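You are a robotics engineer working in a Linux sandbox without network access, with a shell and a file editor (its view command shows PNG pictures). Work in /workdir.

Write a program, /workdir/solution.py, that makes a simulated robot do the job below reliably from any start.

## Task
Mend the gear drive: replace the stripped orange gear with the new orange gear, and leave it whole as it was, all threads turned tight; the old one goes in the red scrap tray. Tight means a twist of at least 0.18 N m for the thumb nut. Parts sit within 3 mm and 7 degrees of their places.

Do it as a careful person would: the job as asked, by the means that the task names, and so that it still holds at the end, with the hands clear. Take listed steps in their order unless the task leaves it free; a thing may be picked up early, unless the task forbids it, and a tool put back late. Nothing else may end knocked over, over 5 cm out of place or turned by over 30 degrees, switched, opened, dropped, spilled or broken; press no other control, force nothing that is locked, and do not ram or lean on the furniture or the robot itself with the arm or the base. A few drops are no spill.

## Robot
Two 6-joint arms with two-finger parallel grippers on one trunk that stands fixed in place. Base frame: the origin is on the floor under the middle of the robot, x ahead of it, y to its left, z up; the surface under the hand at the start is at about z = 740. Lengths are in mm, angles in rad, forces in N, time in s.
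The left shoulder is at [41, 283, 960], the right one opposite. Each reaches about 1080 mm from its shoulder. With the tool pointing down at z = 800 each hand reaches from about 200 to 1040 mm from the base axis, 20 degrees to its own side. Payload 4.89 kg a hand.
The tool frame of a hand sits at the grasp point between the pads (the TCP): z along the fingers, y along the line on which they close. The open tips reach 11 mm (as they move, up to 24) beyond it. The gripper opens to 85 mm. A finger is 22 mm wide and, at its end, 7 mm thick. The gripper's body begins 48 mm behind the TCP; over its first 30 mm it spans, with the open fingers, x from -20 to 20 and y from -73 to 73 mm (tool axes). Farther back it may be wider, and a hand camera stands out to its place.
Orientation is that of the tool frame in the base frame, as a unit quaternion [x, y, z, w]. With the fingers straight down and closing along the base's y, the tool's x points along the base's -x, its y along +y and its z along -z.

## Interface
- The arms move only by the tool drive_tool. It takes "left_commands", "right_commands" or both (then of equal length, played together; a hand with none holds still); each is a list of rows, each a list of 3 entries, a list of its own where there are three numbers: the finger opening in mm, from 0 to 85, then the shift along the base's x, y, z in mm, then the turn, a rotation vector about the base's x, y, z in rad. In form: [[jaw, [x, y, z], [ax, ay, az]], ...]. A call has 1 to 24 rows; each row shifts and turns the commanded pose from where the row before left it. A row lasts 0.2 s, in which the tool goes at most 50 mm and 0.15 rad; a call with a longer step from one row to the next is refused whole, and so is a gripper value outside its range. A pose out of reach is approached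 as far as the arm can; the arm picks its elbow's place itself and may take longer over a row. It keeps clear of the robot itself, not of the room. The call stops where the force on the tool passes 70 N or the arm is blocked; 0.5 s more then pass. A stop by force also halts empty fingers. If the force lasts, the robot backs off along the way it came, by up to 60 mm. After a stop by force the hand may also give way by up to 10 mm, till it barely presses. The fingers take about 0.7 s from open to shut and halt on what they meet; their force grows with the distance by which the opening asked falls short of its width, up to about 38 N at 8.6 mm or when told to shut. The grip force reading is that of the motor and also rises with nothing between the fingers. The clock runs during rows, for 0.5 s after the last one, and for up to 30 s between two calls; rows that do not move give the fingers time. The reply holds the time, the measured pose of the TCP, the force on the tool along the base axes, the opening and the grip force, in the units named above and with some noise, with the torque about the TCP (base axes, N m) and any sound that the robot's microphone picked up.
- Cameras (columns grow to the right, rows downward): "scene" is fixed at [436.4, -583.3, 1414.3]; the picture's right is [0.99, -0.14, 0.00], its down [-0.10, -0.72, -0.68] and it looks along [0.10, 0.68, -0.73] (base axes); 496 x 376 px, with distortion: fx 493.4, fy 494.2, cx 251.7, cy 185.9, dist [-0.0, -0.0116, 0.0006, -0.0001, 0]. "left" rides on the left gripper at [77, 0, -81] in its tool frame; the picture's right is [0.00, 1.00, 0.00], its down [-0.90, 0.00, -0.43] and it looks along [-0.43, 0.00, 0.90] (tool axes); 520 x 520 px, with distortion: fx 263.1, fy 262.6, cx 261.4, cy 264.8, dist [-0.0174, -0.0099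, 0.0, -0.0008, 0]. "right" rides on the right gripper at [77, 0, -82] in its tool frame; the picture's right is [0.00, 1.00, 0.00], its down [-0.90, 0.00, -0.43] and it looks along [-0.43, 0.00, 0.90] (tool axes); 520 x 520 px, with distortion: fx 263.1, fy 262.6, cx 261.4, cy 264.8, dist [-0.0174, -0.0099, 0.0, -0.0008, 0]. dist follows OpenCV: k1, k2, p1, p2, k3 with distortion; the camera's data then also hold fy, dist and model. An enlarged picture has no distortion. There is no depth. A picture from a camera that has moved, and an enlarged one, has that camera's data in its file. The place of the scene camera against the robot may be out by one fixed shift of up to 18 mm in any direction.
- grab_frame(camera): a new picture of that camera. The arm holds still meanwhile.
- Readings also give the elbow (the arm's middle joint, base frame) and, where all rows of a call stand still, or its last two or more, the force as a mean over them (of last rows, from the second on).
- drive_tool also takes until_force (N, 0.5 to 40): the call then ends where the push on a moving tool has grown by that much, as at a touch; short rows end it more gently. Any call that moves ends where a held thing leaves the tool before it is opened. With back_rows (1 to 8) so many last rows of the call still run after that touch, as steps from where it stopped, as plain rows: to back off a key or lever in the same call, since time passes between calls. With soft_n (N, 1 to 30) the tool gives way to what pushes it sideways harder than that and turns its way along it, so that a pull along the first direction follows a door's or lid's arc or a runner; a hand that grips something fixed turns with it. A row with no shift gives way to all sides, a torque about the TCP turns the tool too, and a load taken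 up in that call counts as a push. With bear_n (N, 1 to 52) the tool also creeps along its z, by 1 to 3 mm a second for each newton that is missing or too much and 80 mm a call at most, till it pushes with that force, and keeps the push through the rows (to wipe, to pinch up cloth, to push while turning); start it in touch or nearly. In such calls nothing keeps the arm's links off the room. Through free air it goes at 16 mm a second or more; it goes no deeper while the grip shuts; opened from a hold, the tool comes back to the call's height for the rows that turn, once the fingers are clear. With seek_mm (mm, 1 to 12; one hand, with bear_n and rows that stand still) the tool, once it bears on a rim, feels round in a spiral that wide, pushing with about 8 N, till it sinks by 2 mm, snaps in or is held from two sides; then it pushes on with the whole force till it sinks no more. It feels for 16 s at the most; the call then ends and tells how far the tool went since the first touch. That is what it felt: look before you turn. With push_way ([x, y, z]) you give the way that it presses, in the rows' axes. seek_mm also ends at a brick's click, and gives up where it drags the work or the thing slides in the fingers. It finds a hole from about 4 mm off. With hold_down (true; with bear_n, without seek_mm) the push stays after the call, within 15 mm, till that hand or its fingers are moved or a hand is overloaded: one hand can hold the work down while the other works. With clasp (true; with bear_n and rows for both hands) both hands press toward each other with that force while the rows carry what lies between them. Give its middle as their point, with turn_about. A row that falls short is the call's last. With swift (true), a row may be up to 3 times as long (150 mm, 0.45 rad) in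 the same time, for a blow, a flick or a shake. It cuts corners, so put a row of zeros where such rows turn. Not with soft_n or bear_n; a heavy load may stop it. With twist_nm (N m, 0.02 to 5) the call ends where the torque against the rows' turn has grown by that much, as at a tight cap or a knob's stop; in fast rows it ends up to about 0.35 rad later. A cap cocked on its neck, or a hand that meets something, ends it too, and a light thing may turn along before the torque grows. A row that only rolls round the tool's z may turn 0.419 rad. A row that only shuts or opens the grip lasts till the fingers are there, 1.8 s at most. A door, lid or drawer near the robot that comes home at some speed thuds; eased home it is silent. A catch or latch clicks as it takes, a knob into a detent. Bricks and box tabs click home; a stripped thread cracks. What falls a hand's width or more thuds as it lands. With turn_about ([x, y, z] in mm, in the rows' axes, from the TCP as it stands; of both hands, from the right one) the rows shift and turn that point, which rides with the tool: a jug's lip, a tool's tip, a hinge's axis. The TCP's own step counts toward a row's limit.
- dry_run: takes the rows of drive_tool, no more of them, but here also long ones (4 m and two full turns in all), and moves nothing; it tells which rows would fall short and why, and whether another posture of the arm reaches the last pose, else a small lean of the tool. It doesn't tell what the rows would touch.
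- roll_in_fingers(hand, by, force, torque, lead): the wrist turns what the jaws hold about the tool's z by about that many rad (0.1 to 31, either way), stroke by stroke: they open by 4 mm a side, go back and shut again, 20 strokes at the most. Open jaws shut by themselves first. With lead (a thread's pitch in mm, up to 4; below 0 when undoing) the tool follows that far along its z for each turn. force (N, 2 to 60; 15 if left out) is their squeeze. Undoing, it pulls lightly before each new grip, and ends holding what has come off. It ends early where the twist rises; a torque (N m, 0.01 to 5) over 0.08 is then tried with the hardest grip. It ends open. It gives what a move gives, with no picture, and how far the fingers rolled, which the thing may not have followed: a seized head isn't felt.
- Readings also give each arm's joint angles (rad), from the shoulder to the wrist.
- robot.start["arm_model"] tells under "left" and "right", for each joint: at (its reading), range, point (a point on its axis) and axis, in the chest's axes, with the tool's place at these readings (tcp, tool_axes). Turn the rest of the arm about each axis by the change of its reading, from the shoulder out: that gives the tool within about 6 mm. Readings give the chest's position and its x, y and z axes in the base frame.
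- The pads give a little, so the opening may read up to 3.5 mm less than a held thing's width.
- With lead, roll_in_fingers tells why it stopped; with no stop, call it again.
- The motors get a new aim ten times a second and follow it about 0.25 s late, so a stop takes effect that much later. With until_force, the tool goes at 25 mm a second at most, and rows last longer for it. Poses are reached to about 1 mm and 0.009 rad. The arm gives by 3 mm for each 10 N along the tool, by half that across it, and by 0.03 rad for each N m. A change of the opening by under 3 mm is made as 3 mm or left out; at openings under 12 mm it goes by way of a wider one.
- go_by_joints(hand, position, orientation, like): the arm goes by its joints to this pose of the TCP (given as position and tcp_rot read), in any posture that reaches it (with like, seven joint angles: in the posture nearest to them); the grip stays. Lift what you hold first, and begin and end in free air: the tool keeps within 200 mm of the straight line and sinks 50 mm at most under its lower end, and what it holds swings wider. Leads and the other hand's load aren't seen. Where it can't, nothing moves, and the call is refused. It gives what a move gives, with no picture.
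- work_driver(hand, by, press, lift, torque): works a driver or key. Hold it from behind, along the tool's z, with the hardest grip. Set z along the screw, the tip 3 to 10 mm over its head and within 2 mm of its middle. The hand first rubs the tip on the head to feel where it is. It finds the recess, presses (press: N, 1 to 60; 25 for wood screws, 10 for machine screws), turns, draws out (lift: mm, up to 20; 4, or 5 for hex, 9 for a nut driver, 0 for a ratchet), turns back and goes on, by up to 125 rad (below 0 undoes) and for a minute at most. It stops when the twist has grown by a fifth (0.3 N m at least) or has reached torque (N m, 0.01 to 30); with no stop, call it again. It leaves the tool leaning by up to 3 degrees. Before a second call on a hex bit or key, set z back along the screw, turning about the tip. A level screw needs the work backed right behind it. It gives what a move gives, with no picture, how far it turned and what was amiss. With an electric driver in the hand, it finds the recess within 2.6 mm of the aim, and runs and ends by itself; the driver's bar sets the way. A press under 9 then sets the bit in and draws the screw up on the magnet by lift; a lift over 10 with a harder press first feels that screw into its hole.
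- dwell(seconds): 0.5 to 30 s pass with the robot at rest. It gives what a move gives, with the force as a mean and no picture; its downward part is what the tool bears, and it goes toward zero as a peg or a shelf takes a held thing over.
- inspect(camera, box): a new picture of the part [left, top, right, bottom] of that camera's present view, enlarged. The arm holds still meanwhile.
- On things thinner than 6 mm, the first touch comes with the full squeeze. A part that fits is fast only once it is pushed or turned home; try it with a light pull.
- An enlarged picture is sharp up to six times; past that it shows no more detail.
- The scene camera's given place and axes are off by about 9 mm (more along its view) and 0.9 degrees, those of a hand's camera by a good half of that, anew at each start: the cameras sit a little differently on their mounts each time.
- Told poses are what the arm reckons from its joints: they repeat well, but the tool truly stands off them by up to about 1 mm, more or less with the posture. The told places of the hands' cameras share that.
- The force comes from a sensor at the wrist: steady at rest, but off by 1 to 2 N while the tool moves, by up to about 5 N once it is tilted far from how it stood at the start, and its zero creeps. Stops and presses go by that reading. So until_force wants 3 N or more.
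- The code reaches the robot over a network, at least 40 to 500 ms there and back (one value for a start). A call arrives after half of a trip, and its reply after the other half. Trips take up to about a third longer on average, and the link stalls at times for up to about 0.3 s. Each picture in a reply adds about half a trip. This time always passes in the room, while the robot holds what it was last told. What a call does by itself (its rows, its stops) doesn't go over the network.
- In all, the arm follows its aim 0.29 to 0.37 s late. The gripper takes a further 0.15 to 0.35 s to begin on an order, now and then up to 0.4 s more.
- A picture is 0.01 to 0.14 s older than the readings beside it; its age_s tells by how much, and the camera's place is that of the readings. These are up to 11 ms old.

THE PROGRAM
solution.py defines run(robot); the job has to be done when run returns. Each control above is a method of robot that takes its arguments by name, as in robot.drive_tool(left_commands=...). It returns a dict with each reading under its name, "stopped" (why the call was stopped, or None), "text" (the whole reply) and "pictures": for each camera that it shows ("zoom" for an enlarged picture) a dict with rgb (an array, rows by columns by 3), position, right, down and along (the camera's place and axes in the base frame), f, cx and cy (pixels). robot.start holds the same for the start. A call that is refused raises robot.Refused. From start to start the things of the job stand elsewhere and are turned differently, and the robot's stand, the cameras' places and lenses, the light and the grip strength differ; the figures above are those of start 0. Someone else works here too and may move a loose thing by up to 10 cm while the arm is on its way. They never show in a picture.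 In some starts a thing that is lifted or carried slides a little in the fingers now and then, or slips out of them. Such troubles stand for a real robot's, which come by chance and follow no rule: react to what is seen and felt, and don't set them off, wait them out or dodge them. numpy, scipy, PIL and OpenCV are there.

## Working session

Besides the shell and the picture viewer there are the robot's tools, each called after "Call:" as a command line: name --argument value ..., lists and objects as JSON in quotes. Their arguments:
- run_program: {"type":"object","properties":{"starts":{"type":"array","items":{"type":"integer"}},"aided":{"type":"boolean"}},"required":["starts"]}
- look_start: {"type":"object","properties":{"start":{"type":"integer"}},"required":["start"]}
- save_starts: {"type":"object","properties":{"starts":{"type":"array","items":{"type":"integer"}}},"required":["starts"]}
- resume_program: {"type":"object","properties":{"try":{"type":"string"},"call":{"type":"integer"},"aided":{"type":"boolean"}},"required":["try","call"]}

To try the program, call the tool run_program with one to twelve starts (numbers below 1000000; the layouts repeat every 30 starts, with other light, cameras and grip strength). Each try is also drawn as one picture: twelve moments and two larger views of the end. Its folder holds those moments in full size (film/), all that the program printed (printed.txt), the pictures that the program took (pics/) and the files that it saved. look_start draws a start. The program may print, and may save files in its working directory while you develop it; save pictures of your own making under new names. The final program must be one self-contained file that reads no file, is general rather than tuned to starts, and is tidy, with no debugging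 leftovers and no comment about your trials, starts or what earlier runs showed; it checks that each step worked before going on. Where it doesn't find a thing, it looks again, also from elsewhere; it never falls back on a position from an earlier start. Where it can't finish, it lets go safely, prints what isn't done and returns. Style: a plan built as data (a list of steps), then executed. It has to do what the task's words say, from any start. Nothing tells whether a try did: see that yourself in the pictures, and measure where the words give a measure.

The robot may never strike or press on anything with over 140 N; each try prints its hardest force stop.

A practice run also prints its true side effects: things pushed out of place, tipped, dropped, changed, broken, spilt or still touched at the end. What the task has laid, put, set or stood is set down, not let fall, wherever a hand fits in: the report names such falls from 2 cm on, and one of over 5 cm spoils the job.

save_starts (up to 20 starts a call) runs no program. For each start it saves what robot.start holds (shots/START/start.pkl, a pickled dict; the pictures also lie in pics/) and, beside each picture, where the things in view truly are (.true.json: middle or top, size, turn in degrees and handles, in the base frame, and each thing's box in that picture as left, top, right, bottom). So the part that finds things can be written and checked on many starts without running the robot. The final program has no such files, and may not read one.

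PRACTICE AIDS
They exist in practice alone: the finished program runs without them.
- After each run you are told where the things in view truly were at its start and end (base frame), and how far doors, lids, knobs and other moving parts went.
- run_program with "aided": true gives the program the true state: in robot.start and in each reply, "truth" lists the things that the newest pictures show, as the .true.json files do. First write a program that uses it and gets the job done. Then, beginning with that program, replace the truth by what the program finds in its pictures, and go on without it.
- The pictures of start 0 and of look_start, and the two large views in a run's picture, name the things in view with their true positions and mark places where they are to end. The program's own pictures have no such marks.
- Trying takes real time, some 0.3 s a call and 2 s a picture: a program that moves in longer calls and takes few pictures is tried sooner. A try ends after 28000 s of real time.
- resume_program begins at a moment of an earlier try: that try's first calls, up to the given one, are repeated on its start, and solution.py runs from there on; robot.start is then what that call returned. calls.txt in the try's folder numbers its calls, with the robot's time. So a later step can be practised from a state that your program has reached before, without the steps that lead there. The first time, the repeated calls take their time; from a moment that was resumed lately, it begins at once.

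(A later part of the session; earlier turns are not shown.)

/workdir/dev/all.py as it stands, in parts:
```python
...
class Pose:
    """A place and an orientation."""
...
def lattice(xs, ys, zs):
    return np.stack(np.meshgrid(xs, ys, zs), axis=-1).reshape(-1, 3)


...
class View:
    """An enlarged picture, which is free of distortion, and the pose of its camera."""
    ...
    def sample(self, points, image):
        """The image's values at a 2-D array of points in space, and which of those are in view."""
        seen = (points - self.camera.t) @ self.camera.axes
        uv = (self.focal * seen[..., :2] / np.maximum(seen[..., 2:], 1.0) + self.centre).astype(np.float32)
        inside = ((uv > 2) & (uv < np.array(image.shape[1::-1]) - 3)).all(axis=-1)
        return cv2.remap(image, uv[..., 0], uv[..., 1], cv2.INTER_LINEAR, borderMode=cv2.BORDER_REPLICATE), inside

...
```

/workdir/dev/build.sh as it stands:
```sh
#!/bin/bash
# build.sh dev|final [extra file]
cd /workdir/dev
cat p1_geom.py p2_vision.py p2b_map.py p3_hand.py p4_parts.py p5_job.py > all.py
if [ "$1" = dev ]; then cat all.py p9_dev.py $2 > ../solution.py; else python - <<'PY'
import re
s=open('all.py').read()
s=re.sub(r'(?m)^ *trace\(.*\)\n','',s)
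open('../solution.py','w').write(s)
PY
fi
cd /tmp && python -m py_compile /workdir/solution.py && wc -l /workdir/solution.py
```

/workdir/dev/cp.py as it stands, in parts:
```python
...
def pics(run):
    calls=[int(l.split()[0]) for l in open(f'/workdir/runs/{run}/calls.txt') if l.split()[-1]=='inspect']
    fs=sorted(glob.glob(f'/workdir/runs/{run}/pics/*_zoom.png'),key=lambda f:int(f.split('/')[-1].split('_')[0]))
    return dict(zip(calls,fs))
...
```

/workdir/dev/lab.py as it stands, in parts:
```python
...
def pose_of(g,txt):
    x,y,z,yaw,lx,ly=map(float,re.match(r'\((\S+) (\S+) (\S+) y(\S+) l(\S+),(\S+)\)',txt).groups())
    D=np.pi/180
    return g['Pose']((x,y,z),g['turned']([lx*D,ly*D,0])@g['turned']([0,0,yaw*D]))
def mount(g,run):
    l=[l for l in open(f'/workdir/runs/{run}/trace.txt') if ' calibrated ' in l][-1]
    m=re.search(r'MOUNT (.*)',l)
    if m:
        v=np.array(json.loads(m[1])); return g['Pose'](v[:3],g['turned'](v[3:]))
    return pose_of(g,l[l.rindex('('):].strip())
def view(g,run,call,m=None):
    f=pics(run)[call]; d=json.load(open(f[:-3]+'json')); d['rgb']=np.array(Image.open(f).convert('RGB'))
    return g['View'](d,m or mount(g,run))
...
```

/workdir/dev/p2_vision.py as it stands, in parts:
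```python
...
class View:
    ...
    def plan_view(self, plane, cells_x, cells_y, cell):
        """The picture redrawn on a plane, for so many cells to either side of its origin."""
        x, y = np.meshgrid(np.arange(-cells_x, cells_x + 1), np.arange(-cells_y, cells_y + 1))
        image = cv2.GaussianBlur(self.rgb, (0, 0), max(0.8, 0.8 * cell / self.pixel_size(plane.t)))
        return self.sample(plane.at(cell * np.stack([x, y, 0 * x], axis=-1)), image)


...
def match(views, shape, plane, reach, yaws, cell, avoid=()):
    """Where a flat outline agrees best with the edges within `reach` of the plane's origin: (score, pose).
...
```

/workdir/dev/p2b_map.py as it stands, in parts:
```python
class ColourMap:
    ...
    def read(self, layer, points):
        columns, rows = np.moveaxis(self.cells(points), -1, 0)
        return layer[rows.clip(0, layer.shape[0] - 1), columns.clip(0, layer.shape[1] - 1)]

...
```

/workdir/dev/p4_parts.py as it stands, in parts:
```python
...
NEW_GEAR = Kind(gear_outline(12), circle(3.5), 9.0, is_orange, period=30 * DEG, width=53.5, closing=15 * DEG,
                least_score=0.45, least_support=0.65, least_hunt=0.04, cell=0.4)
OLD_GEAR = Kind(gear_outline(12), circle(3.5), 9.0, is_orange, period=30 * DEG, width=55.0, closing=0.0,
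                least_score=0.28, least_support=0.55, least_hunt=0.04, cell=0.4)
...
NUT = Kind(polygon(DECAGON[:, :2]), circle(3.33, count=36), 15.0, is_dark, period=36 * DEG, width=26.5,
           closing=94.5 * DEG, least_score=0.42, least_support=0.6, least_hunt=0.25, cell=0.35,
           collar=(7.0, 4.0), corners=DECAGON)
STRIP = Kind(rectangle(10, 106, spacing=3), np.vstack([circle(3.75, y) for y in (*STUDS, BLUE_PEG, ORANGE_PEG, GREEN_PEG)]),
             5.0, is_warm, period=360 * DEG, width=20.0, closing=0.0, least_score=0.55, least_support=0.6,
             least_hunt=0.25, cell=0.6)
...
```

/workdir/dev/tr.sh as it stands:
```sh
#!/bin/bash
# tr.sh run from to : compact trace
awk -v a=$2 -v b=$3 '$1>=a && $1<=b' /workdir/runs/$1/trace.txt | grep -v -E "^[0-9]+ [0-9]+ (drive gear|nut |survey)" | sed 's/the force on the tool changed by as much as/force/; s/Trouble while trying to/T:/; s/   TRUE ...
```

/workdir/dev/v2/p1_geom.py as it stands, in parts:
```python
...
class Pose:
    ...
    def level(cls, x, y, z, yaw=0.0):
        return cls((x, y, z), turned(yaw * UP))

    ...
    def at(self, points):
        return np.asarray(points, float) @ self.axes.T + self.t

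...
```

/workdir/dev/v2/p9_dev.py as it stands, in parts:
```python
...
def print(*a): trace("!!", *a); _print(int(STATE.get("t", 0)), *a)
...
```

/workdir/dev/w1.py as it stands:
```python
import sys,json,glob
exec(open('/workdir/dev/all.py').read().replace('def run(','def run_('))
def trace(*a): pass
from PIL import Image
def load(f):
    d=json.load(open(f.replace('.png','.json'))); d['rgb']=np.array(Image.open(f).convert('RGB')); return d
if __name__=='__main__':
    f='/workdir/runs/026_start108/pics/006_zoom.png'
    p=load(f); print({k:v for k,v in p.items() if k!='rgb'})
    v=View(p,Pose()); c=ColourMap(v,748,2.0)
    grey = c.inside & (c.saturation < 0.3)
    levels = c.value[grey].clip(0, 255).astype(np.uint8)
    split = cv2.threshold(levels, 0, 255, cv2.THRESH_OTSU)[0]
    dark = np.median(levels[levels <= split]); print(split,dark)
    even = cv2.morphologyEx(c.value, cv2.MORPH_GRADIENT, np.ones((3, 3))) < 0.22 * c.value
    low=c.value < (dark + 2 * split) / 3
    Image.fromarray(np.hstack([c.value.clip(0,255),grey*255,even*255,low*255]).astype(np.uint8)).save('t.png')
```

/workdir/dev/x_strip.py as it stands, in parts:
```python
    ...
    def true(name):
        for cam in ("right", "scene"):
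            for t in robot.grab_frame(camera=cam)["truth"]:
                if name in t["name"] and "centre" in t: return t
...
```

```bash
cd /workdir/dev; cat > w2.py <<'E'
from w1 import *
import os
res=[]
for d in sorted(glob.glob('/workdir/shots/*'),key=lambda s:int(s.split('/')[-1]))+['/workdir/runs/026_start108','/workdir/runs/026_start106']:
    for cam in ('right','left'):
        p=load(f'{d}/pics/000_{cam}.png')
        tf=f'{d}/pics/000_scene.true.json'
        if os.path.exists(tf):
            t=json.load(open(tf)); t=t['things'] if isinstance(t,dict) else t
            b=[x for x in t if 'board' in x['name']]
            if not b: continue
            b=b[0]; c=np.array(b.get('centre',b.get('middle')))
        else: c=np.array([455,-110,747.])
        v=View(p,Pose())
        pts=lattice(np.linspace(-130,130,27),np.linspace(-310,310,63),[1])+c
        col,ins=v.sample(pts[None],v.smooth)
        if ins.sum()<200: continue
        m=np.median(col[ins],axis=0)
        tp=lattice(np.linspace(-190,-165,5),np.linspace(-310,310,63),[-7])+c
        col2,ins2=v.sample(tp[None],v.smooth)
        m2=np.median(col2[ins2],axis=0) if ins2.sum()>10 else np.zeros(3)
        res.append((d.split('/')[-1],cam,m,m2,p['f']))
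r=sorted(res,key=lambda x:x[2][2]/x[2][0])
for x in r[:12]+r[-6:]: print(x[0],x[1],x[2].round(),(x[2]/x[2][0]).round(2),x[3].round(),x[4])
print()
r=sorted(res,key=lambda x:x[2].mean())
for x in r[:10]+r[-10:]: print(x[0],x[1],x[2].round(),(x[2]/x[2][0]).round(2),x[3].round(),x[4])
print(len(r), np.percentile([x[4] for x in r],[0,5,50,95,100]))
E
python w2.py
```

```text
246 left [64. 47. 37.] [1.   0.74 0.59] [0. 0. 0.] 263.1
026_start108 right [92. 68. 55.] [1.   0.73 0.6 ] [0. 0. 0.] 263.1
217 left [84. 69. 56.] [1.   0.82 0.66] [0. 0. 0.] 263.1
29 left [65. 53. 44.] [1.   0.81 0.67] [0. 0. 0.] 263.1
4 left [87. 69. 58.] [1.   0.79 0.67] [0. 0. 0.] 263.1
277 left [88. 70. 59.] [1.   0.8  0.67] [0. 0. 0.] 263.1
216 left [82. 69. 57.] [1.   0.85 0.69] [0. 0. 0.] 263.1
299 left [89. 74. 63.] [1.   0.83 0.7 ] [0. 0. 0.] 263.1
297 left [78. 65. 55.] [1.   0.84 0.7 ] [0. 0. 0.] 263.1
276 left [51. 43. 36.] [1.   0.83 0.7 ] [0. 0. 0.] 263.1
244 left [83. 70. 59.] [1.   0.84 0.71] [0. 0. 0.] 263.1
3 right [74. 63. 53.] [1.   0.85 0.71] [0. 0. 0.] 263.1
297 right [66. 66. 61.] [1.   0.99 0.92] [0. 0. 0.] 263.1
228 right [95. 94. 87.] [1.   1.   0.92] [0. 0. 0.] 263.1
258 right [85. 83. 80.] [1.   0.97 0.94] [0. 0. 0.] 263.1
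241 right [72. 70. 68.] [1.   0.97 0.94] [0. 0. 0.] 263.1
215 right [86. 86. 86.] [1.   0.99 0.99] [0. 0. 0.] 263.1
249 right [72. 83. 85.] [1.   1.15 1.18] [184. 218. 232.] 263.1

276 left [51. 43. 36.] [1.   0.83 0.7 ] [0. 0. 0.] 263.1
246 left [64. 47. 37.] [1.   0.74 0.59] [0. 0. 0.] 263.1
29 left [65. 53. 44.] [1.   0.81 0.67] [0. 0. 0.] 263.1
239 right [62. 58. 55.] [1.   0.94 0.89] [0. 0. 0.] 263.1
233 left [64. 58. 53.] [1.   0.91 0.83] [162. 159. 155.] 263.1
223 right [63. 59. 54.] [1.   0.94 0.86] [0. 0. 0.] 263.1
13 right [68. 58. 53.] [1.   0.86 0.79] [178. 164. 158.] 263.1
271 left [67. 60. 53.] [1.   0.9  0.79] [0. 0. 0.] 263.1
276 right [67. 60. 54.] [1.   0.89 0.82] [0. 0. 0.] 263.1
270 left [68. 61. 55.] [1.   0.9  0.81] [142. 135. 129.] 263.1
263 right [104.  99.  89.] [1.   0.95 0.86] [0. 0. 0.] 263.1
277 right [113.  98.  88.] [1.   0.87 0.79] [0. 0. 0.] 263.1
026_start106 right [107. 101.  91.] [1.   0.94 0.85] [0. 0. 0.] 263.1
21 left [109.  99.  92.] [1.   0.9  0.85] [0. 0. 0.] 263.1
280 right [111. 100.  91.] [1.   0.9  0.82] [0. 0. 0.] 263.1
280 left [110.  99.  93.] [1.   0.9  0.84] [0. 0. 0.] 263.1
221 right [110. 102.  91.] [1.   0.92 0.83] [0. 0. 0.] 263.1
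15 left [115. 103.  91.] [1.   0.89 0.79] [0. 0. 0.] 263.1
289 right [126. 109.  94.] [1.   0.87 0.75] [0. 0. 0.] 263.1
296 right [123. 111. 101.] [1.   0.9  0.82] [0. 0. 0.] 263.1
254 [263.1 263.1 263.1 263.1 263.1]
```

```bash
cd /workdir/dev; cat u7.py; ls ../runs | tr '\n' ' '; grep -n "looks\|locate" ../runs/026_start106/trace.txt | head -20
```

```text
from u2 import *
import glob
# colours of the top faces of located parts in all runs
for kindname,kind in (('new',NEW_GEAR),('strip',STRIP)):
  for run in sorted(glob.glob('/workdir/runs/0[12][03479]_*')):
    run=run.split('/')[-1]
    try: P=pics(run); L=open(f'/workdir/runs/{run}/trace.txt').read().split('\n')
    except Exception: continue
    try: m=mount(g,run)
    except Exception: m=Pose()
    row=[]
    for l in L:
        k=re.match(r'(\d+) \d+ locate %s (\S+) (\S+) (\(.*\))'%kindname,l)
        if k and float(k[3])>.8 and int(k[1]) in P:
            v=view(g,run,int(k[1]),m); p=pose_of(g,k[4])
            c,i=v.sample(p.at(kind.core[None]),v.smooth)
            if i.sum()>4: row.append(np.median(c[i],axis=0))
    row=np.array(row)
    if len(row):
        r=row[:,1]/row[:,0]; a,b=row[r.argmax()],row[r.argmin()]
        print(kindname,run,len(row),a.round(),'g/r %.2f'%r.max(),b.round(),'%.2f'%r.min(), 'share %.2f'%kind.colour(row).mean())
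003_start0 004_start0 005_start0 006_start0 007_start0 008_start0 009_start0 010_start0 011_start1 011_start23 011_start4 012_start1 013_start12 013_start17 013_start23 013_start4 014_start12 015_start12 016_start31 016_start34 017_start30 017_start32 017_start33 017_start35 017_start36 017_start37 017_start38 017_start39 017_start42 017_start50 018_start36 018_start42 019_start60 019_start61 019_start62 019_start63 019_start64 019_start65 019_start66 019_start67 020_start70 020_start71 020_start72 020_start73 020_start74 020_start80 020_start81 020_start87 021_start72 022_start72 023_start72 023_start73 023_start75 023_start76 023_start80 023_start87 024_start100 024_start101 024_start102 024_start103 024_start104 024_start105 024_start106 024_start107 025_start102 026_start100 026_start101 026_start102 026_start105 026_start106 026_start108 026_start109 026_start110 026_start111 026_start112 12:18 16 locate new 0.76 0.94 (365.5 -83.6 760.5 y-5.1 l0.3,-0.7)
13:18 16 looks 0.94 0.03
18:26 31 locate new 0.83 0.96 (365.5 -83.5 760.2 y-5.1 l0.3,-0.8)
19:26 31 looks 0.94 0.03
20:28 34 locate new 0.84 0.92 (367.7 -82.9 761.2 y-5.1 l0.2,-0.6)
21:30 36 locate new 0.83 0.98 (364.9 -83.8 760.9 y-5.1 l0.3,-0.8)
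22:32 39 locate new 0.87 0.97 (366.4 -83.8 759.5 y-5.1 l0.3,-0.8)
23:34 43 locate new 0.87 0.99 (368.1 -86.1 760.2 y-5.1 l0.7,0.5)
24:36 48 locate new 0.81 0.97 (365.4 -83.6 760.3 y-5.1 l0.3,-0.7)
25:38 52 locate new 0.80 0.97 (368.3 -81.3 760.8 y-5.1 l-0.8,-0.3)
38:54 65 locate nut 0.75 0.95 (489.9 -151.6 810.2 y-0.1 l0.1,-0.1)
39:54 65 looks 0.95 0.62
41:64 81 locate nut 0.81 0.98 (490.1 -151.4 811.1 y-72.2 l-0.3,-0.1)
43:68 90 locate nut 0.68 0.93 (490.8 -152.0 812.0 y-144.4 l-0.3,-0.1)
45:72 99 locate nut 0.81 0.96 (490.8 -151.8 812.6 y143.8 l-0.2,-0.0)
47:76 108 locate nut 0.76 0.94 (490.7 -151.6 813.3 y71.7 l-0.1,-0.0)
49:80 117 locate nut 0.80 0.93 (490.9 -151.9 814.1 y-0.4 l-0.2,0.1)
51:84 126 locate nut 0.87 0.99 (490.9 -151.8 814.9 y-72.5 l-0.2,-0.0)
53:88 134 locate nut 0.81 0.96 (490.7 -151.8 815.7 y-145.0 l-0.2,0.0)
55:92 143 locate nut 0.88 0.99 (490.6 -151.4 816.7 y143.1 l-0.3,0.2)
```

```bash
cd /workdir/dev; cat > w3.py <<'E'
from lab import *
g=load('p1_geom.py','p2_vision.py','p2b_map.py','p3_hand.py','p4_parts.py'); globals().update(g)
import pickle
out={}
for run in sorted(glob.glob('/workdir/runs/0[12][034679]_*')):
    run=run.split('/')[-1]
    if run<'017': continue
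    try: P=pics(run); L=open(f'/workdir/runs/{run}/trace.txt').read().split('\n')
    except Exception: continue
    try: m=mount(g,run)
    except Exception: m=Pose()
    first=view(g,run,min(P),Pose())
    eye=first.camera.t; h=eye[2]-748
    im,ins=first.plan_view(Pose.level(eye[0]+0.1*h,eye[1],748),int(.56*h/4),int(1.15*h/4),4.0)
    px=im[ins]; cast=np.median(px/px.mean(axis=1,keepdims=True),axis=0)
    # board only
    rows={}
    for kindname,kind in (('new',NEW_GEAR),('old',OLD_GEAR),('strip',STRIP),('nut',NUT)):
        row=[]
        for l in L:
            k=re.match(r'(\d+) \d+ locate %s (\S+) (\S+) (\(.*\))'%kindname,l)
            if k and float(k[3])>.75 and int(k[1]) in P and (kindname!='nut' or len(row)<400):
                if kindname=='nut' and int(k[1])%3: continue
                v=view(g,run,int(k[1]),m); p=pose_of(g,k[4])
                c,i=v.sample(p.at(kind.core[None]),v.smooth)
                if i.sum()>4: row.append(np.median(c[i],axis=0))
        rows[kindname]=np.array(row)
    out[run]=(cast,rows)
pickle.dump(out,open('cols.pkl','wb'))
E
time python w3.py; cat > w4.py <<'E'
import pickle,numpy as np
out=pickle.load(open('cols.pkl','rb'))
for run,(cast,rows) in out.items():
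    s=run+' cast '+' '.join('%.2f'%c for c in cast/cast[0])
    for k in ('new','old','strip','nut'):
        r=rows[k]
        if len(r)==0: continue
        b=np.minimum(r*cast.max()/cast,255)
        if k=='nut': s+=' | nut v%3d-%3d s%.2f'%(b.max(1).min(),b.max(1).max(),(np.ptp(b,axis=1)/b.max(1)).max())
        else:
            gr=b[:,1]/b[:,0]; w=(b[:,1]-b[:,2])/b[:,0]
            s+=' | %s r%3d-%3d g%.2f-%.2f w%.2f'%(k,b[:,0].min(),b[:,0].max(),gr.min(),gr.max(),w.min())
    print(s)
E
python w4.py
```

```text
017_start30 cast 1.00 0.94 0.84 | new r233-254 g0.66-0.85 w0.25 | strip r237-254 g0.88-0.96 w0.21 | nut v 28-121 s0.30
017_start32 cast 1.00 0.99 0.97 | new r 98-254 g0.55-0.63 w0.32 | old r202-222 g0.57-0.58 w0.32 | strip r202-230 g0.77-0.80 w0.23 | nut v 16- 95 s0.30
017_start33 cast 1.00 0.95 0.88 | new r 93-231 g0.53-0.69 w0.29 | old r220-220 g0.60-0.60 w0.33 | strip r200-228 g0.82-1.01 w0.24 | nut v 37- 87 s0.22
017_start35 cast 1.00 0.99 0.98 | new r121-248 g0.56-0.79 w0.28 | old r124-124 g0.56-0.56 w0.34 | strip r219-250 g0.83-0.92 w0.22 | nut v 24-100 s0.25
017_start36 cast 1.00 0.90 0.83 | new r230-254 g0.64-0.68 w0.31 | old r208-208 g0.60-0.60 w0.34 | strip r217-228 g0.81-0.83 w0.23 | nut v 35- 99 s0.24
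017_start37 cast 1.00 0.91 0.83 | new r229-254 g0.68-0.74 w0.28 | old r232-232 g0.61-0.61 w0.32 | strip r218-247 g0.84-1.00 w0.23 | nut v 45- 98 s0.06
017_start38 cast 1.00 0.94 0.86 | new r139-254 g0.57-0.82 w0.26 | old r254-254 g0.70-0.70 w0.31 | strip r230-254 g0.90-1.00 w0.25 | nut v 41-109 s0.19
017_start39 cast 1.00 0.92 0.83 | new r238-250 g0.74-0.80 w0.27 | old r223-223 g0.62-0.62 w0.32 | strip r236-248 g0.86-1.05 w0.03 | nut v 43-120 s0.20
017_start42 cast 1.00 0.94 0.90 | new r106-254 g0.54-0.71 w0.31 | old r212-239 g0.59-0.60 w0.33 | strip r216-253 g0.81-0.85 w0.24 | nut v 22- 93 s0.28
017_start50 cast 1.00 0.88 0.78 | new r198-254 g0.59-0.68 w0.30 | old r219-219 g0.58-0.58 w0.33 | strip r198-250 g0.80-0.98 w0.24 | nut v 27-100 s0.29
019_start60 cast 1.00 0.92 0.84 | new r224-254 g0.65-0.74 w0.28 | strip r217-246 g0.83-0.84 w0.28 | nut v 65-114 s0.05
019_start61 cast 1.00 0.92 0.87 | new r200-230 g0.64-0.70 w0.29 | strip r206-206 g0.82-0.82 w0.24 | nut v 57- 81 s0.07
019_start62 cast 1.00 0.91 0.81 | new r228-254 g0.62-0.72 w0.30 | strip r233-252 g0.80-0.81 w0.24 | nut v 61-135 s0.06
019_start63 cast 1.00 0.95 0.89 | new r215-243 g0.59-0.71 w0.29 | strip r212-243 g0.82-0.98 w0.23 | nut v 54- 98 s0.05
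019_start64 cast 1.00 0.92 0.84 | new r232-254 g0.61-0.65 w0.31 | strip r220-231 g0.81-0.82 w0.26 | nut v 58- 88 s0.07
019_start65 cast 1.00 0.92 0.86 | new r112-254 g0.55-0.73 w0.30 | strip r225-250 g0.79-0.91 w0.24 | nut v 22-105 s0.33
019_start66 cast 1.00 0.96 0.88 | new r253-254 g0.71-0.86 w0.25 | old r253-253 g0.67-0.67 w0.31 | strip r253-254 g0.90-1.01 w0.24 | nut v 53-106 s0.19
019_start67 cast 1.00 0.93 0.84 | new r114-254 g0.56-0.65 w0.30 | strip r218-228 g0.80-0.81 w0.24 | nut v 53- 88 s0.09
020_start70 cast 1.00 0.89 0.81 | new r121-254 g0.54-0.77 w0.28 | old r253-253 g0.61-0.61 w0.33 | strip r227-247 g0.83-1.03 w0.21 | nut v 24-117 s0.34
020_start71 cast 1.00 0.89 0.82 | new r127-254 g0.55-0.75 w0.30 | strip r230-254 g0.82-0.96 w0.23 | nut v 26-108 s0.32
020_start72 cast 1.00 0.90 0.83 | new r140-254 g0.58-0.85 w0.27 | old r254-254 g0.68-0.68 w0.30 | strip r245-254 g0.93-1.04 w0.15 | nut v 30-125 s0.31
020_start73 cast 1.00 0.94 0.88 | new r111-248 g0.56-0.72 w0.29 | old r228-230 g0.60-0.61 w0.32 | strip r227-244 g0.83-0.87 w0.24 | nut v 24-113 s0.30
020_start74 cast 1.00 0.92 0.85 | new r237-254 g0.63-0.84 w0.27 | old r253-253 g0.63-0.63 w0.32 | strip r240-254 g0.85-0.94 w0.25 | nut v 26-148 s0.30
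020_start80 cast 1.00 0.90 0.80 | new r206-253 g0.59-0.68 w0.29 | old r221-237 g0.59-0.61 w0.32 | strip r220-242 g0.81-1.06 w0.21 | nut v 20- 94 s0.34
020_start81 cast 1.00 0.90 0.80 | new r187-254 g0.60-0.72 w0.32 | old r242-242 g0.59-0.59 w0.33 | strip r213-253 g0.80-0.84 w0.28 | nut v 37- 91 s0.26
020_start87 cast 1.00 0.91 0.82 | new r132-251 g0.57-0.65 w0.31 | old r198-205 g0.58-0.59 w0.33 | strip r195-232 g0.79-0.82 w0.25 | nut v 18- 86 s0.42
023_start72 cast 1.00 0.90 0.83 | new r141-254 g0.56-0.85 w0.27 | old r249-249 g0.65-0.65 w0.30 | strip r253-254 g0.95-0.99 w0.25 | nut v 28-120 s0.32
023_start73 cast 1.00 0.94 0.88 | new r104-247 g0.55-0.72 w0.29 | old r235-235 g0.62-0.62 w0.32 | strip r211-240 g0.82-0.86 w0.26 | nut v 20-101 s0.33
023_start75 cast 1.00 0.95 0.88 | new r223-254 g0.61-0.78 w0.30 | strip r250-254 g0.81-0.86 w0.25 | nut v 24-109 s0.31
023_start76 cast 1.00 0.95 0.88 | new r106-254 g0.54-0.80 w0.28 | strip r236-254 g0.83-0.95 w0.23 | nut v 24-105 s0.30
023_start80 cast 1.00 0.90 0.80 | new r215-253 g0.61-0.68 w0.29 | old r223-236 g0.60-0.61 w0.32 | strip r214-243 g0.82-1.06 w0.10 | nut v 36-100 s0.25
023_start87 cast 1.00 0.91 0.82 | new r186-240 g0.59-0.65 w0.32 | old r189-228 g0.58-0.59 w0.33 | strip r205-232 g0.79-0.82 w0.26 | nut v 17-107 s0.36
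024_start100 cast 1.00 0.94 0.87 | new r123-254 g0.54-0.75 w0.28 | old r225-225 g0.59-0.59 w0.33 | strip r238-253 g0.82-0.85 w0.24 | nut v 63-105 s0.05
024_start101 cast 1.00 0.91 0.83 | new r123-254 g0.55-0.70 w0.29 | strip r217-236 g0.81-0.84 w0.24 | nut v 19- 85 s0.36
024_start102 cast 1.00 0.93 0.85 | new r222-254 g0.60-0.64 w0.32 | strip r220-231 g0.81-0.83 w0.27 | nut v 53-100 s0.05
024_start103 cast 1.00 0.92 0.87 | new r107-254 g0.55-0.69 w0.32 | old r216-216 g0.58-0.58 w0.33 | strip r218-254 g0.79-1.00 w0.22 | nut v 21-101 s0.31
024_start104 cast 1.00 0.94 0.86 | new r120-254 g0.55-0.69 w0.29 | old r228-228 g0.59-0.59 w0.33 | strip r243-254 g0.80-0.84 w0.24 | nut v 19-101 s0.33
024_start105 cast 1.00 0.83 0.72 | new r147-254 g0.57-0.89 w0.27 | old r253-254 g0.74-0.80 w0.30 | strip r253-254 g0.93-1.00 w0.17 | nut v 59-132 s0.14
024_start106 cast 1.00 0.95 0.87 | new r231-254 g0.82-0.90 w0.26
024_start107 cast 1.00 0.88 0.80 | new r136-249 g0.58-0.65 w0.31 | strip r203-219 g0.80-0.84 w0.22 | nut v 19- 88 s0.36
026_start100 cast 1.00 0.94 0.87 | new r218-254 g0.61-0.76 w0.28 | old r245-253 g0.59-0.61 w0.33 | strip r245-254 g0.84-0.91 w0.24 | nut v 56-111 s0.10
026_start101 cast 1.00 0.91 0.83 | new r213-254 g0.62-0.70 w0.29 | strip r231-249 g0.82-0.84 w0.25 | nut v 21- 84 s0.37
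026_start102 cast 1.00 0.93 0.85 | new r125-254 g0.57-0.64 w0.32 | old r218-226 g0.58-0.58 w0.33 | strip r226-253 g0.79-0.85 w0.25 | nut v 19- 90 s0.35
026_start105 cast 1.00 0.83 0.72 | new r156-254 g0.57-0.90 w0.26 | old r254-254 g0.73-0.74 w0.28 | strip r247-254 g0.95-1.01 w0.16 | nut v 33-123 s0.34
026_start106 cast 1.00 0.95 0.87 | new r147-254 g0.57-1.00 w0.26 | old r249-254 g0.65-0.70 w0.30 | strip r253-254 g0.91-1.01 w0.01 | nut v 31-124 s0.30
026_start108 cast 1.00 0.75 0.61
026_start109 cast 1.00 0.91 0.81 | new r104-254 g0.55-0.70 w0.29 | old r230-241 g0.59-0.59 w0.33 | strip r215-238 g0.79-0.87 w0.25 | nut v 21- 93 s0.36
026_start110 cast 1.00 0.93 0.86 | new r 88-231 g0.54-0.63 w0.32 | old r193-213 g0.58-0.59 w0.33 | strip r186-239 g0.80-0.88 w0.26 | nut v 16- 92 s0.37
026_start111 cast 1.00 0.86 0.78 | new r111-242 g0.55-0.75 w0.28 | old r229-229 g0.65-0.65 w0.31 | strip r206-228 g0.87-1.12 w0.18 | nut v 25- 99 s0.31
026_start112 cast 1.00 0.92 0.85 | new r170-254 g0.60-0.87 w0.28 | old r250-254 g0.63-0.68 w0.31 | strip r245-254 g0.85-1.00 w0.21 | nut v 25-126 s0.31
real	0m20.252s
user	0m17.376s
sys	0m1.014s
```

```bash
cd /workdir/dev; grep -n "INJECT" ../runs/026_start100/trace.txt ../runs/026_start112/trace.txt ../runs/026_start110/trace.txt | cut -c1-200; ./tr.sh 026_start100 385 445; echo; ./tr.sh 026_start110 540 600
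```

```text
../runs/026_start100/trace.txt:107:172 291 INJECT second nut 0.02 (490.1 -19.4 850.7 y5.8 l0.2,-0.3) (392.3 -45.4 774.4 y0.0 l0.3,-0.4)
../runs/026_start100/trace.txt:124:204 328 INJECT strip 0.80 (489.7 -110.9 850.3 y89.9 l-0.1,0.2) (402.4 -100.0 784.6 y82.7 l-0.0,0.3)
../runs/026_start100/trace.txt:150:277 438 INJECT old gear 0.60 (490.5 -107.1 849.4 y90.2 l-0.1,-0.2) (549.2 119.8 849.8 y0.0 l0.0,0.0)
../runs/026_start100/trace.txt:195:354 561 INJECT strip 0.40 (395.0 -100.6 850.1 y83.3 l0.2,-0.1) (490.0 -111.2 811.5 y90.1 l0.2,-0.1)
../runs/026_start112/trace.txt:172:291 580 INJECT strip 0.80 (493.6 -110.3 849.9 y89.8 l-0.2,0.1) (590.6 -109.0 812.2 y90.3 l-0.2,0.1)
../runs/026_start112/trace.txt:319:637 1216 INJECT first nut 0.40 (492.3 -174.5 851.1 y-0.2 l0.1,-0.1) (589.9 -200.6 827.4 y3.9 l0.1,-0.1)
../runs/026_start110/trace.txt:79:135 239 INJECT first nut 0.02 (439.8 -302.7 849.8 y0.9 l0.2,-0.2) (352.2 -400.9 773.0 y0.0 l0.2,-0.2)
../runs/026_start110/trace.txt:151:367 650 INJECT second nut 0.80 (440.2 -117.8 850.9 y2.3 l0.3,0.2) (341.6 -274.3 774.3 y0.0 l0.3,0.2)
../runs/026_start110/trace.txt:191:434 775 INJECT new gear 0.20 (332.6 -187.4 850.2 y-28.4 l-0.1,-0.1) (439.9 -205.8 798.9 y75.9 l0.1,-0.1)
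../runs/026_start110/trace.txt:228:512 896 INJECT strip 0.80 (337.3 -328.5 849.4 y77.2 l-0.3,-0.2) (440.2 -209.5 812.4 y89.8 l-0.2,-0.3)
388 600 hunt strip (449.3 -106.7 752.8 y-2.6 l0.0,0.0) 0.89 (433.2 -105.5 751.6 y1.5 l-2.1,160.8)
396 611 tumbled strip 0.89 0.51 (431.5 -105.3 756.5 y-0.0 l-0.0,-23.7)
396 611 !! T: put the strip back: the fingers could not get round the strip
398 616 step put the strip back
402 618 drive (489.8 -111.1 747.6 y0.1 l-0.0,0.0) 0.90
410 627 hunt strip (431.5 -105.3 756.5 y-0.0 l-0.0,-23.7) 0.87 (433.0 -105.5 751.6 y1.5 l-2.1,161.6)
418 639 tumbled strip 0.92 0.56 (431.6 -105.4 756.4 y-0.0 l-0.0,-23.7)
418 639 !! T: put the strip back: the fingers could not get round the strip
420 643 step put the strip back
424 645 drive (490.0 -111.4 747.5 y0.1 l-0.0,0.0) 0.90
432 655 hunt strip (431.6 -105.4 756.4 y-0.0 l-0.0,-23.7) 0.86 (433.1 -105.6 751.7 y1.3 l-1.8,161.0)
440 666 tumbled strip 0.92 0.50 (431.6 -105.4 756.6 y-0.0 l0.0,-23.4)
440 666 !! T: put the strip back: the fingers could not get round the strip
442 671 step put the strip back

546 943 hunt strip (432.3 -220.1 752.6 y-0.6 l0.0,0.0) 0.95 (378.0 -234.8 751.2 y3.7 l-2.8,167.3)
554 956 tumbled strip 0.89 0.70 (377.1 -234.8 756.0 y-1.7 l0.1,-16.5)
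561 973   stop: row 1 : the force on the tool passed its limit at 70 [-0.6, -0.1, 2.9] [0.03, 0.09, 0.05] [371.1, -211.2, 778.8]
561 973   text: stops so far: 1, the hardest at 70 N
561 973 !! T: put the strip back: the arm was stopped (stopped in row 1 (right hand): the force on the tool passed its limit at 70 N (the readings are from after the stop
563 978   text: stops so far: 1, the hardest at 70 N
563 978 step put the strip back
564 983   text: stops so far: 1, the hardest at 70 N
565 983 TRUE wooden strip [394.0, -235.0, 758.0] yaw -81.00 tilt 165
567 983 drive (440.0 -209.8 747.4 y0.0 l0.0,-0.0) 0.87
568 987   text: stops so far: 1, the hardest at 70 N
570 990   text: stops so far: 1, the hardest at 70 N
572 992   text: stops so far: 1, the hardest at 70 N
574 995   text: stops so far: 1, the hardest at 70 N
575 995 hunt strip (377.1 -234.8 756.0 y-1.7 l0.1,-16.5) 0.90 (392.2 -235.5 760.8 y9.6 l0.7,-17.3)
576 1001   text: stops so far: 1, the hardest at 70 N
578 1003   text: stops so far: 1, the hardest at 70 N
580 1006   text: stops so far: 1, the hardest at 70 N
582 1008   text: stops so far: 1, the hardest at 70 N
583 1008 tumbled strip 0.91 0.68 (392.7 -235.4 760.2 y9.5 l0.0,-14.9)
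585 1014   text: stops so far: 1, the hardest at 70 N
586 1018   text: stops so far: 1, the hardest at 70 N
587 1020   text: stops so far: 1, the hardest at 70 N
588 1022   text: stops so far: 1, the hardest at 70 N
589 1023   text: stops so far: 1, the hardest at 70 N
590 1025   text: stops so far: 1, the hardest at 70 N
591 1027   text: stops so far: 1, the hardest at 70 N
592 1029   text: stops so far: 1, the hardest at 70 N
593 1031   text: stops so far: 1, the hardest at 70 N
594 1032   text: stops so far: 1, the hardest at 70 N
594 1032 grasp strip (384.1 -213.7 778.2 y-80.2 l2.5,-14.5) (384.1 -214.8 778.2 y-80.1 l2.7,-14.9) 20.00 19.80
595 1034   text: stops so far: 1, the hardest at 70 N
596 1036   text: stops so far: 1, the hardest at 70 N
598 1042   text: stops so far: 1, the hardest at 70 N
599 1043   text: stops so far: 1, the hardest at 70 N
600 1046   text: stops so far: 1, the hardest at 70 N
```

View /workdir/runs/026_start112/film.png

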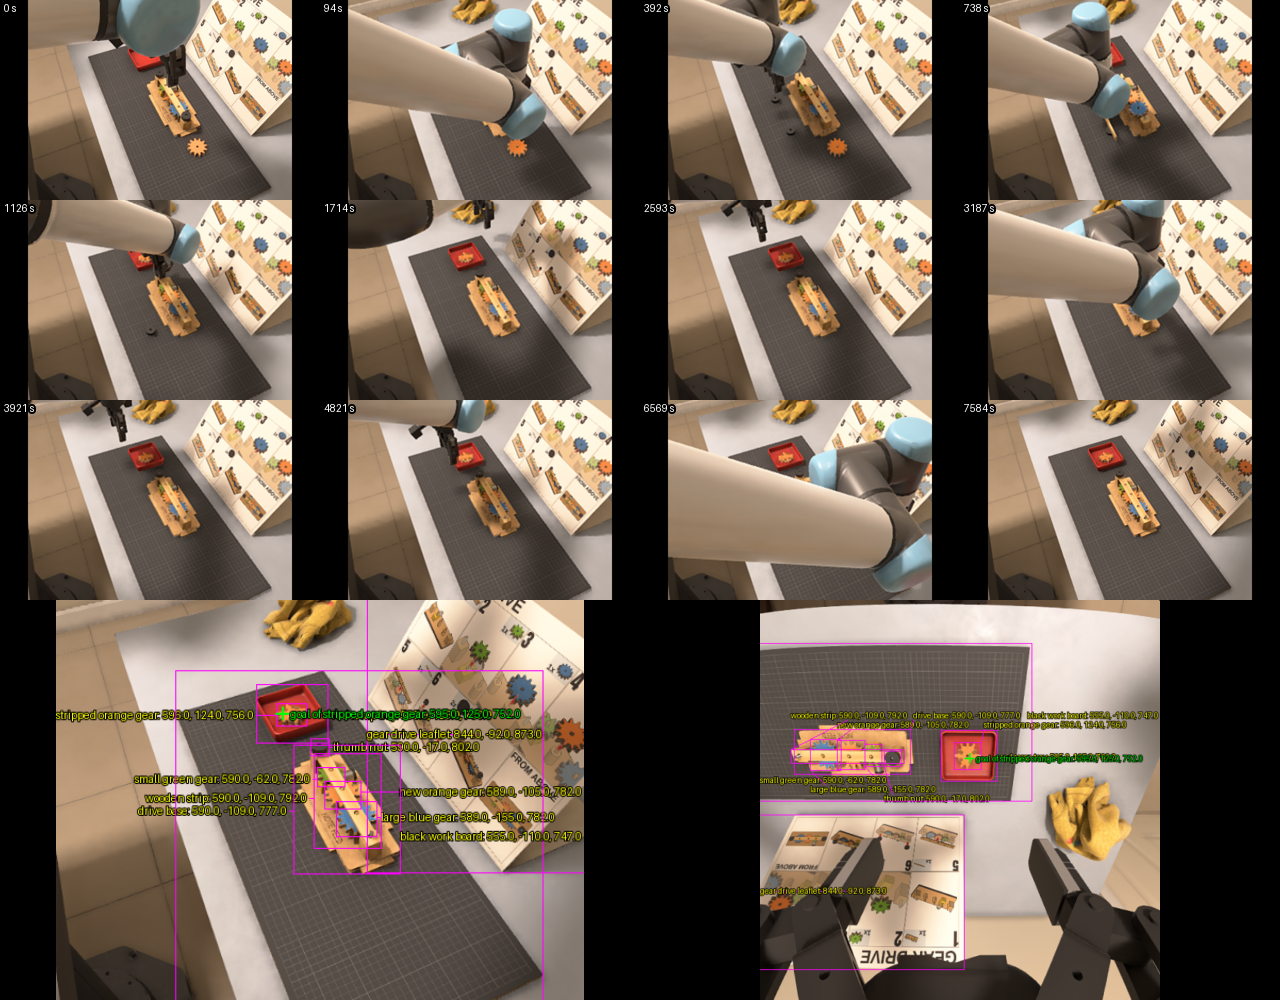

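```bash
cd /workdir/dev; cat ed.py; cat resume.py; sed -i 's/b=np.minimum(r\*cast.max()\/cast,255)/b=r*cast[0]\/cast/' w4.py; python w4.py | awk '{print}' | grep -o "strip r[^|]*" | awk '{print $NF}' | sort | head -5;  python w4.py | grep -o "new r[^|]*" | awk '{print $NF}' | sort | head -3; python w4.py | grep -o "nut v[^|]*" | sed 's/ *s.*//; s/.*-//' | sort -n | tail -3
```

```text
def sub(f,a,b,n=1):
    s=open(f).read(); assert s.count(a)>=1,(f,a); assert n!=1 or s.count(a)==1,(f,a,s.count(a)); open(f,'w').write(s.replace(a,b))
def block(f,a,b,new):
    s=open(f).read(); i=s.index(a); j=s.index(b,i) if b else len(s); open(f,'w').write(s[:i]+new+s[j:])
"""resume.py run call [last step] [extra files]: builds a solution that goes on from a step boundary"""
import sys,json,subprocess
run,call=sys.argv[1],int(sys.argv[2]); last=sys.argv[3] if len(sys.argv)>3 else ''
d=[json.loads(l) for l in open(f'/workdir/runs/{run}/state.txt')]; d=[x for x in d if x['call']<=call][-1]
open('/workdir/dev/x_resume.py','w').write(''.join(open(f).read() for f in sys.argv[4:])+f'''
SAVED = json.loads({json.dumps(d)!r}); LAST = {last!r}
'''+'''
def resumed(self, robot):
    pictures = robot.grab_frame(camera="right")["pictures"]
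    robot.start = {**robot.dwell(seconds=0.5), "pictures": pictures}
    job_init(self, robot); d = SAVED; P = lambda x: None if x is None else Pose(*x)
    self.floor, self.drive, self.tray, self.mesh_yaw = d["floor"], P(d["drive"]), P(d["tray"]), d["mesh"]
    self.hand.mount_error, self.hand.jaw, self.held, self.held_gap = P(d["error"]), d["jaw"], P(d["held"]), d["held_gap"]
    self.carried = self.parts.get(d["carried"])
    for n, (pose, aside) in d["parts"].items(): self.parts[n].pose, self.parts[n].aside = P(pose), aside and np.array(aside)
    if not d["step"].startswith(("tighten", "screw")): self.survey()
Job.__init__ = resumed
names = [s[0] for s in PLAN]
PLAN = PLAN[names.index(SAVED["step"]):names.index(LAST) + 1 if LAST else None]
''')
subprocess.run(['./build.sh','dev','x_resume.py']); print('resume at call',d['call'],d['step'])
w0.06
w0.09
w0.16
w0.18
w0.21
w0.25
w0.25
w0.26
132
135
148
```

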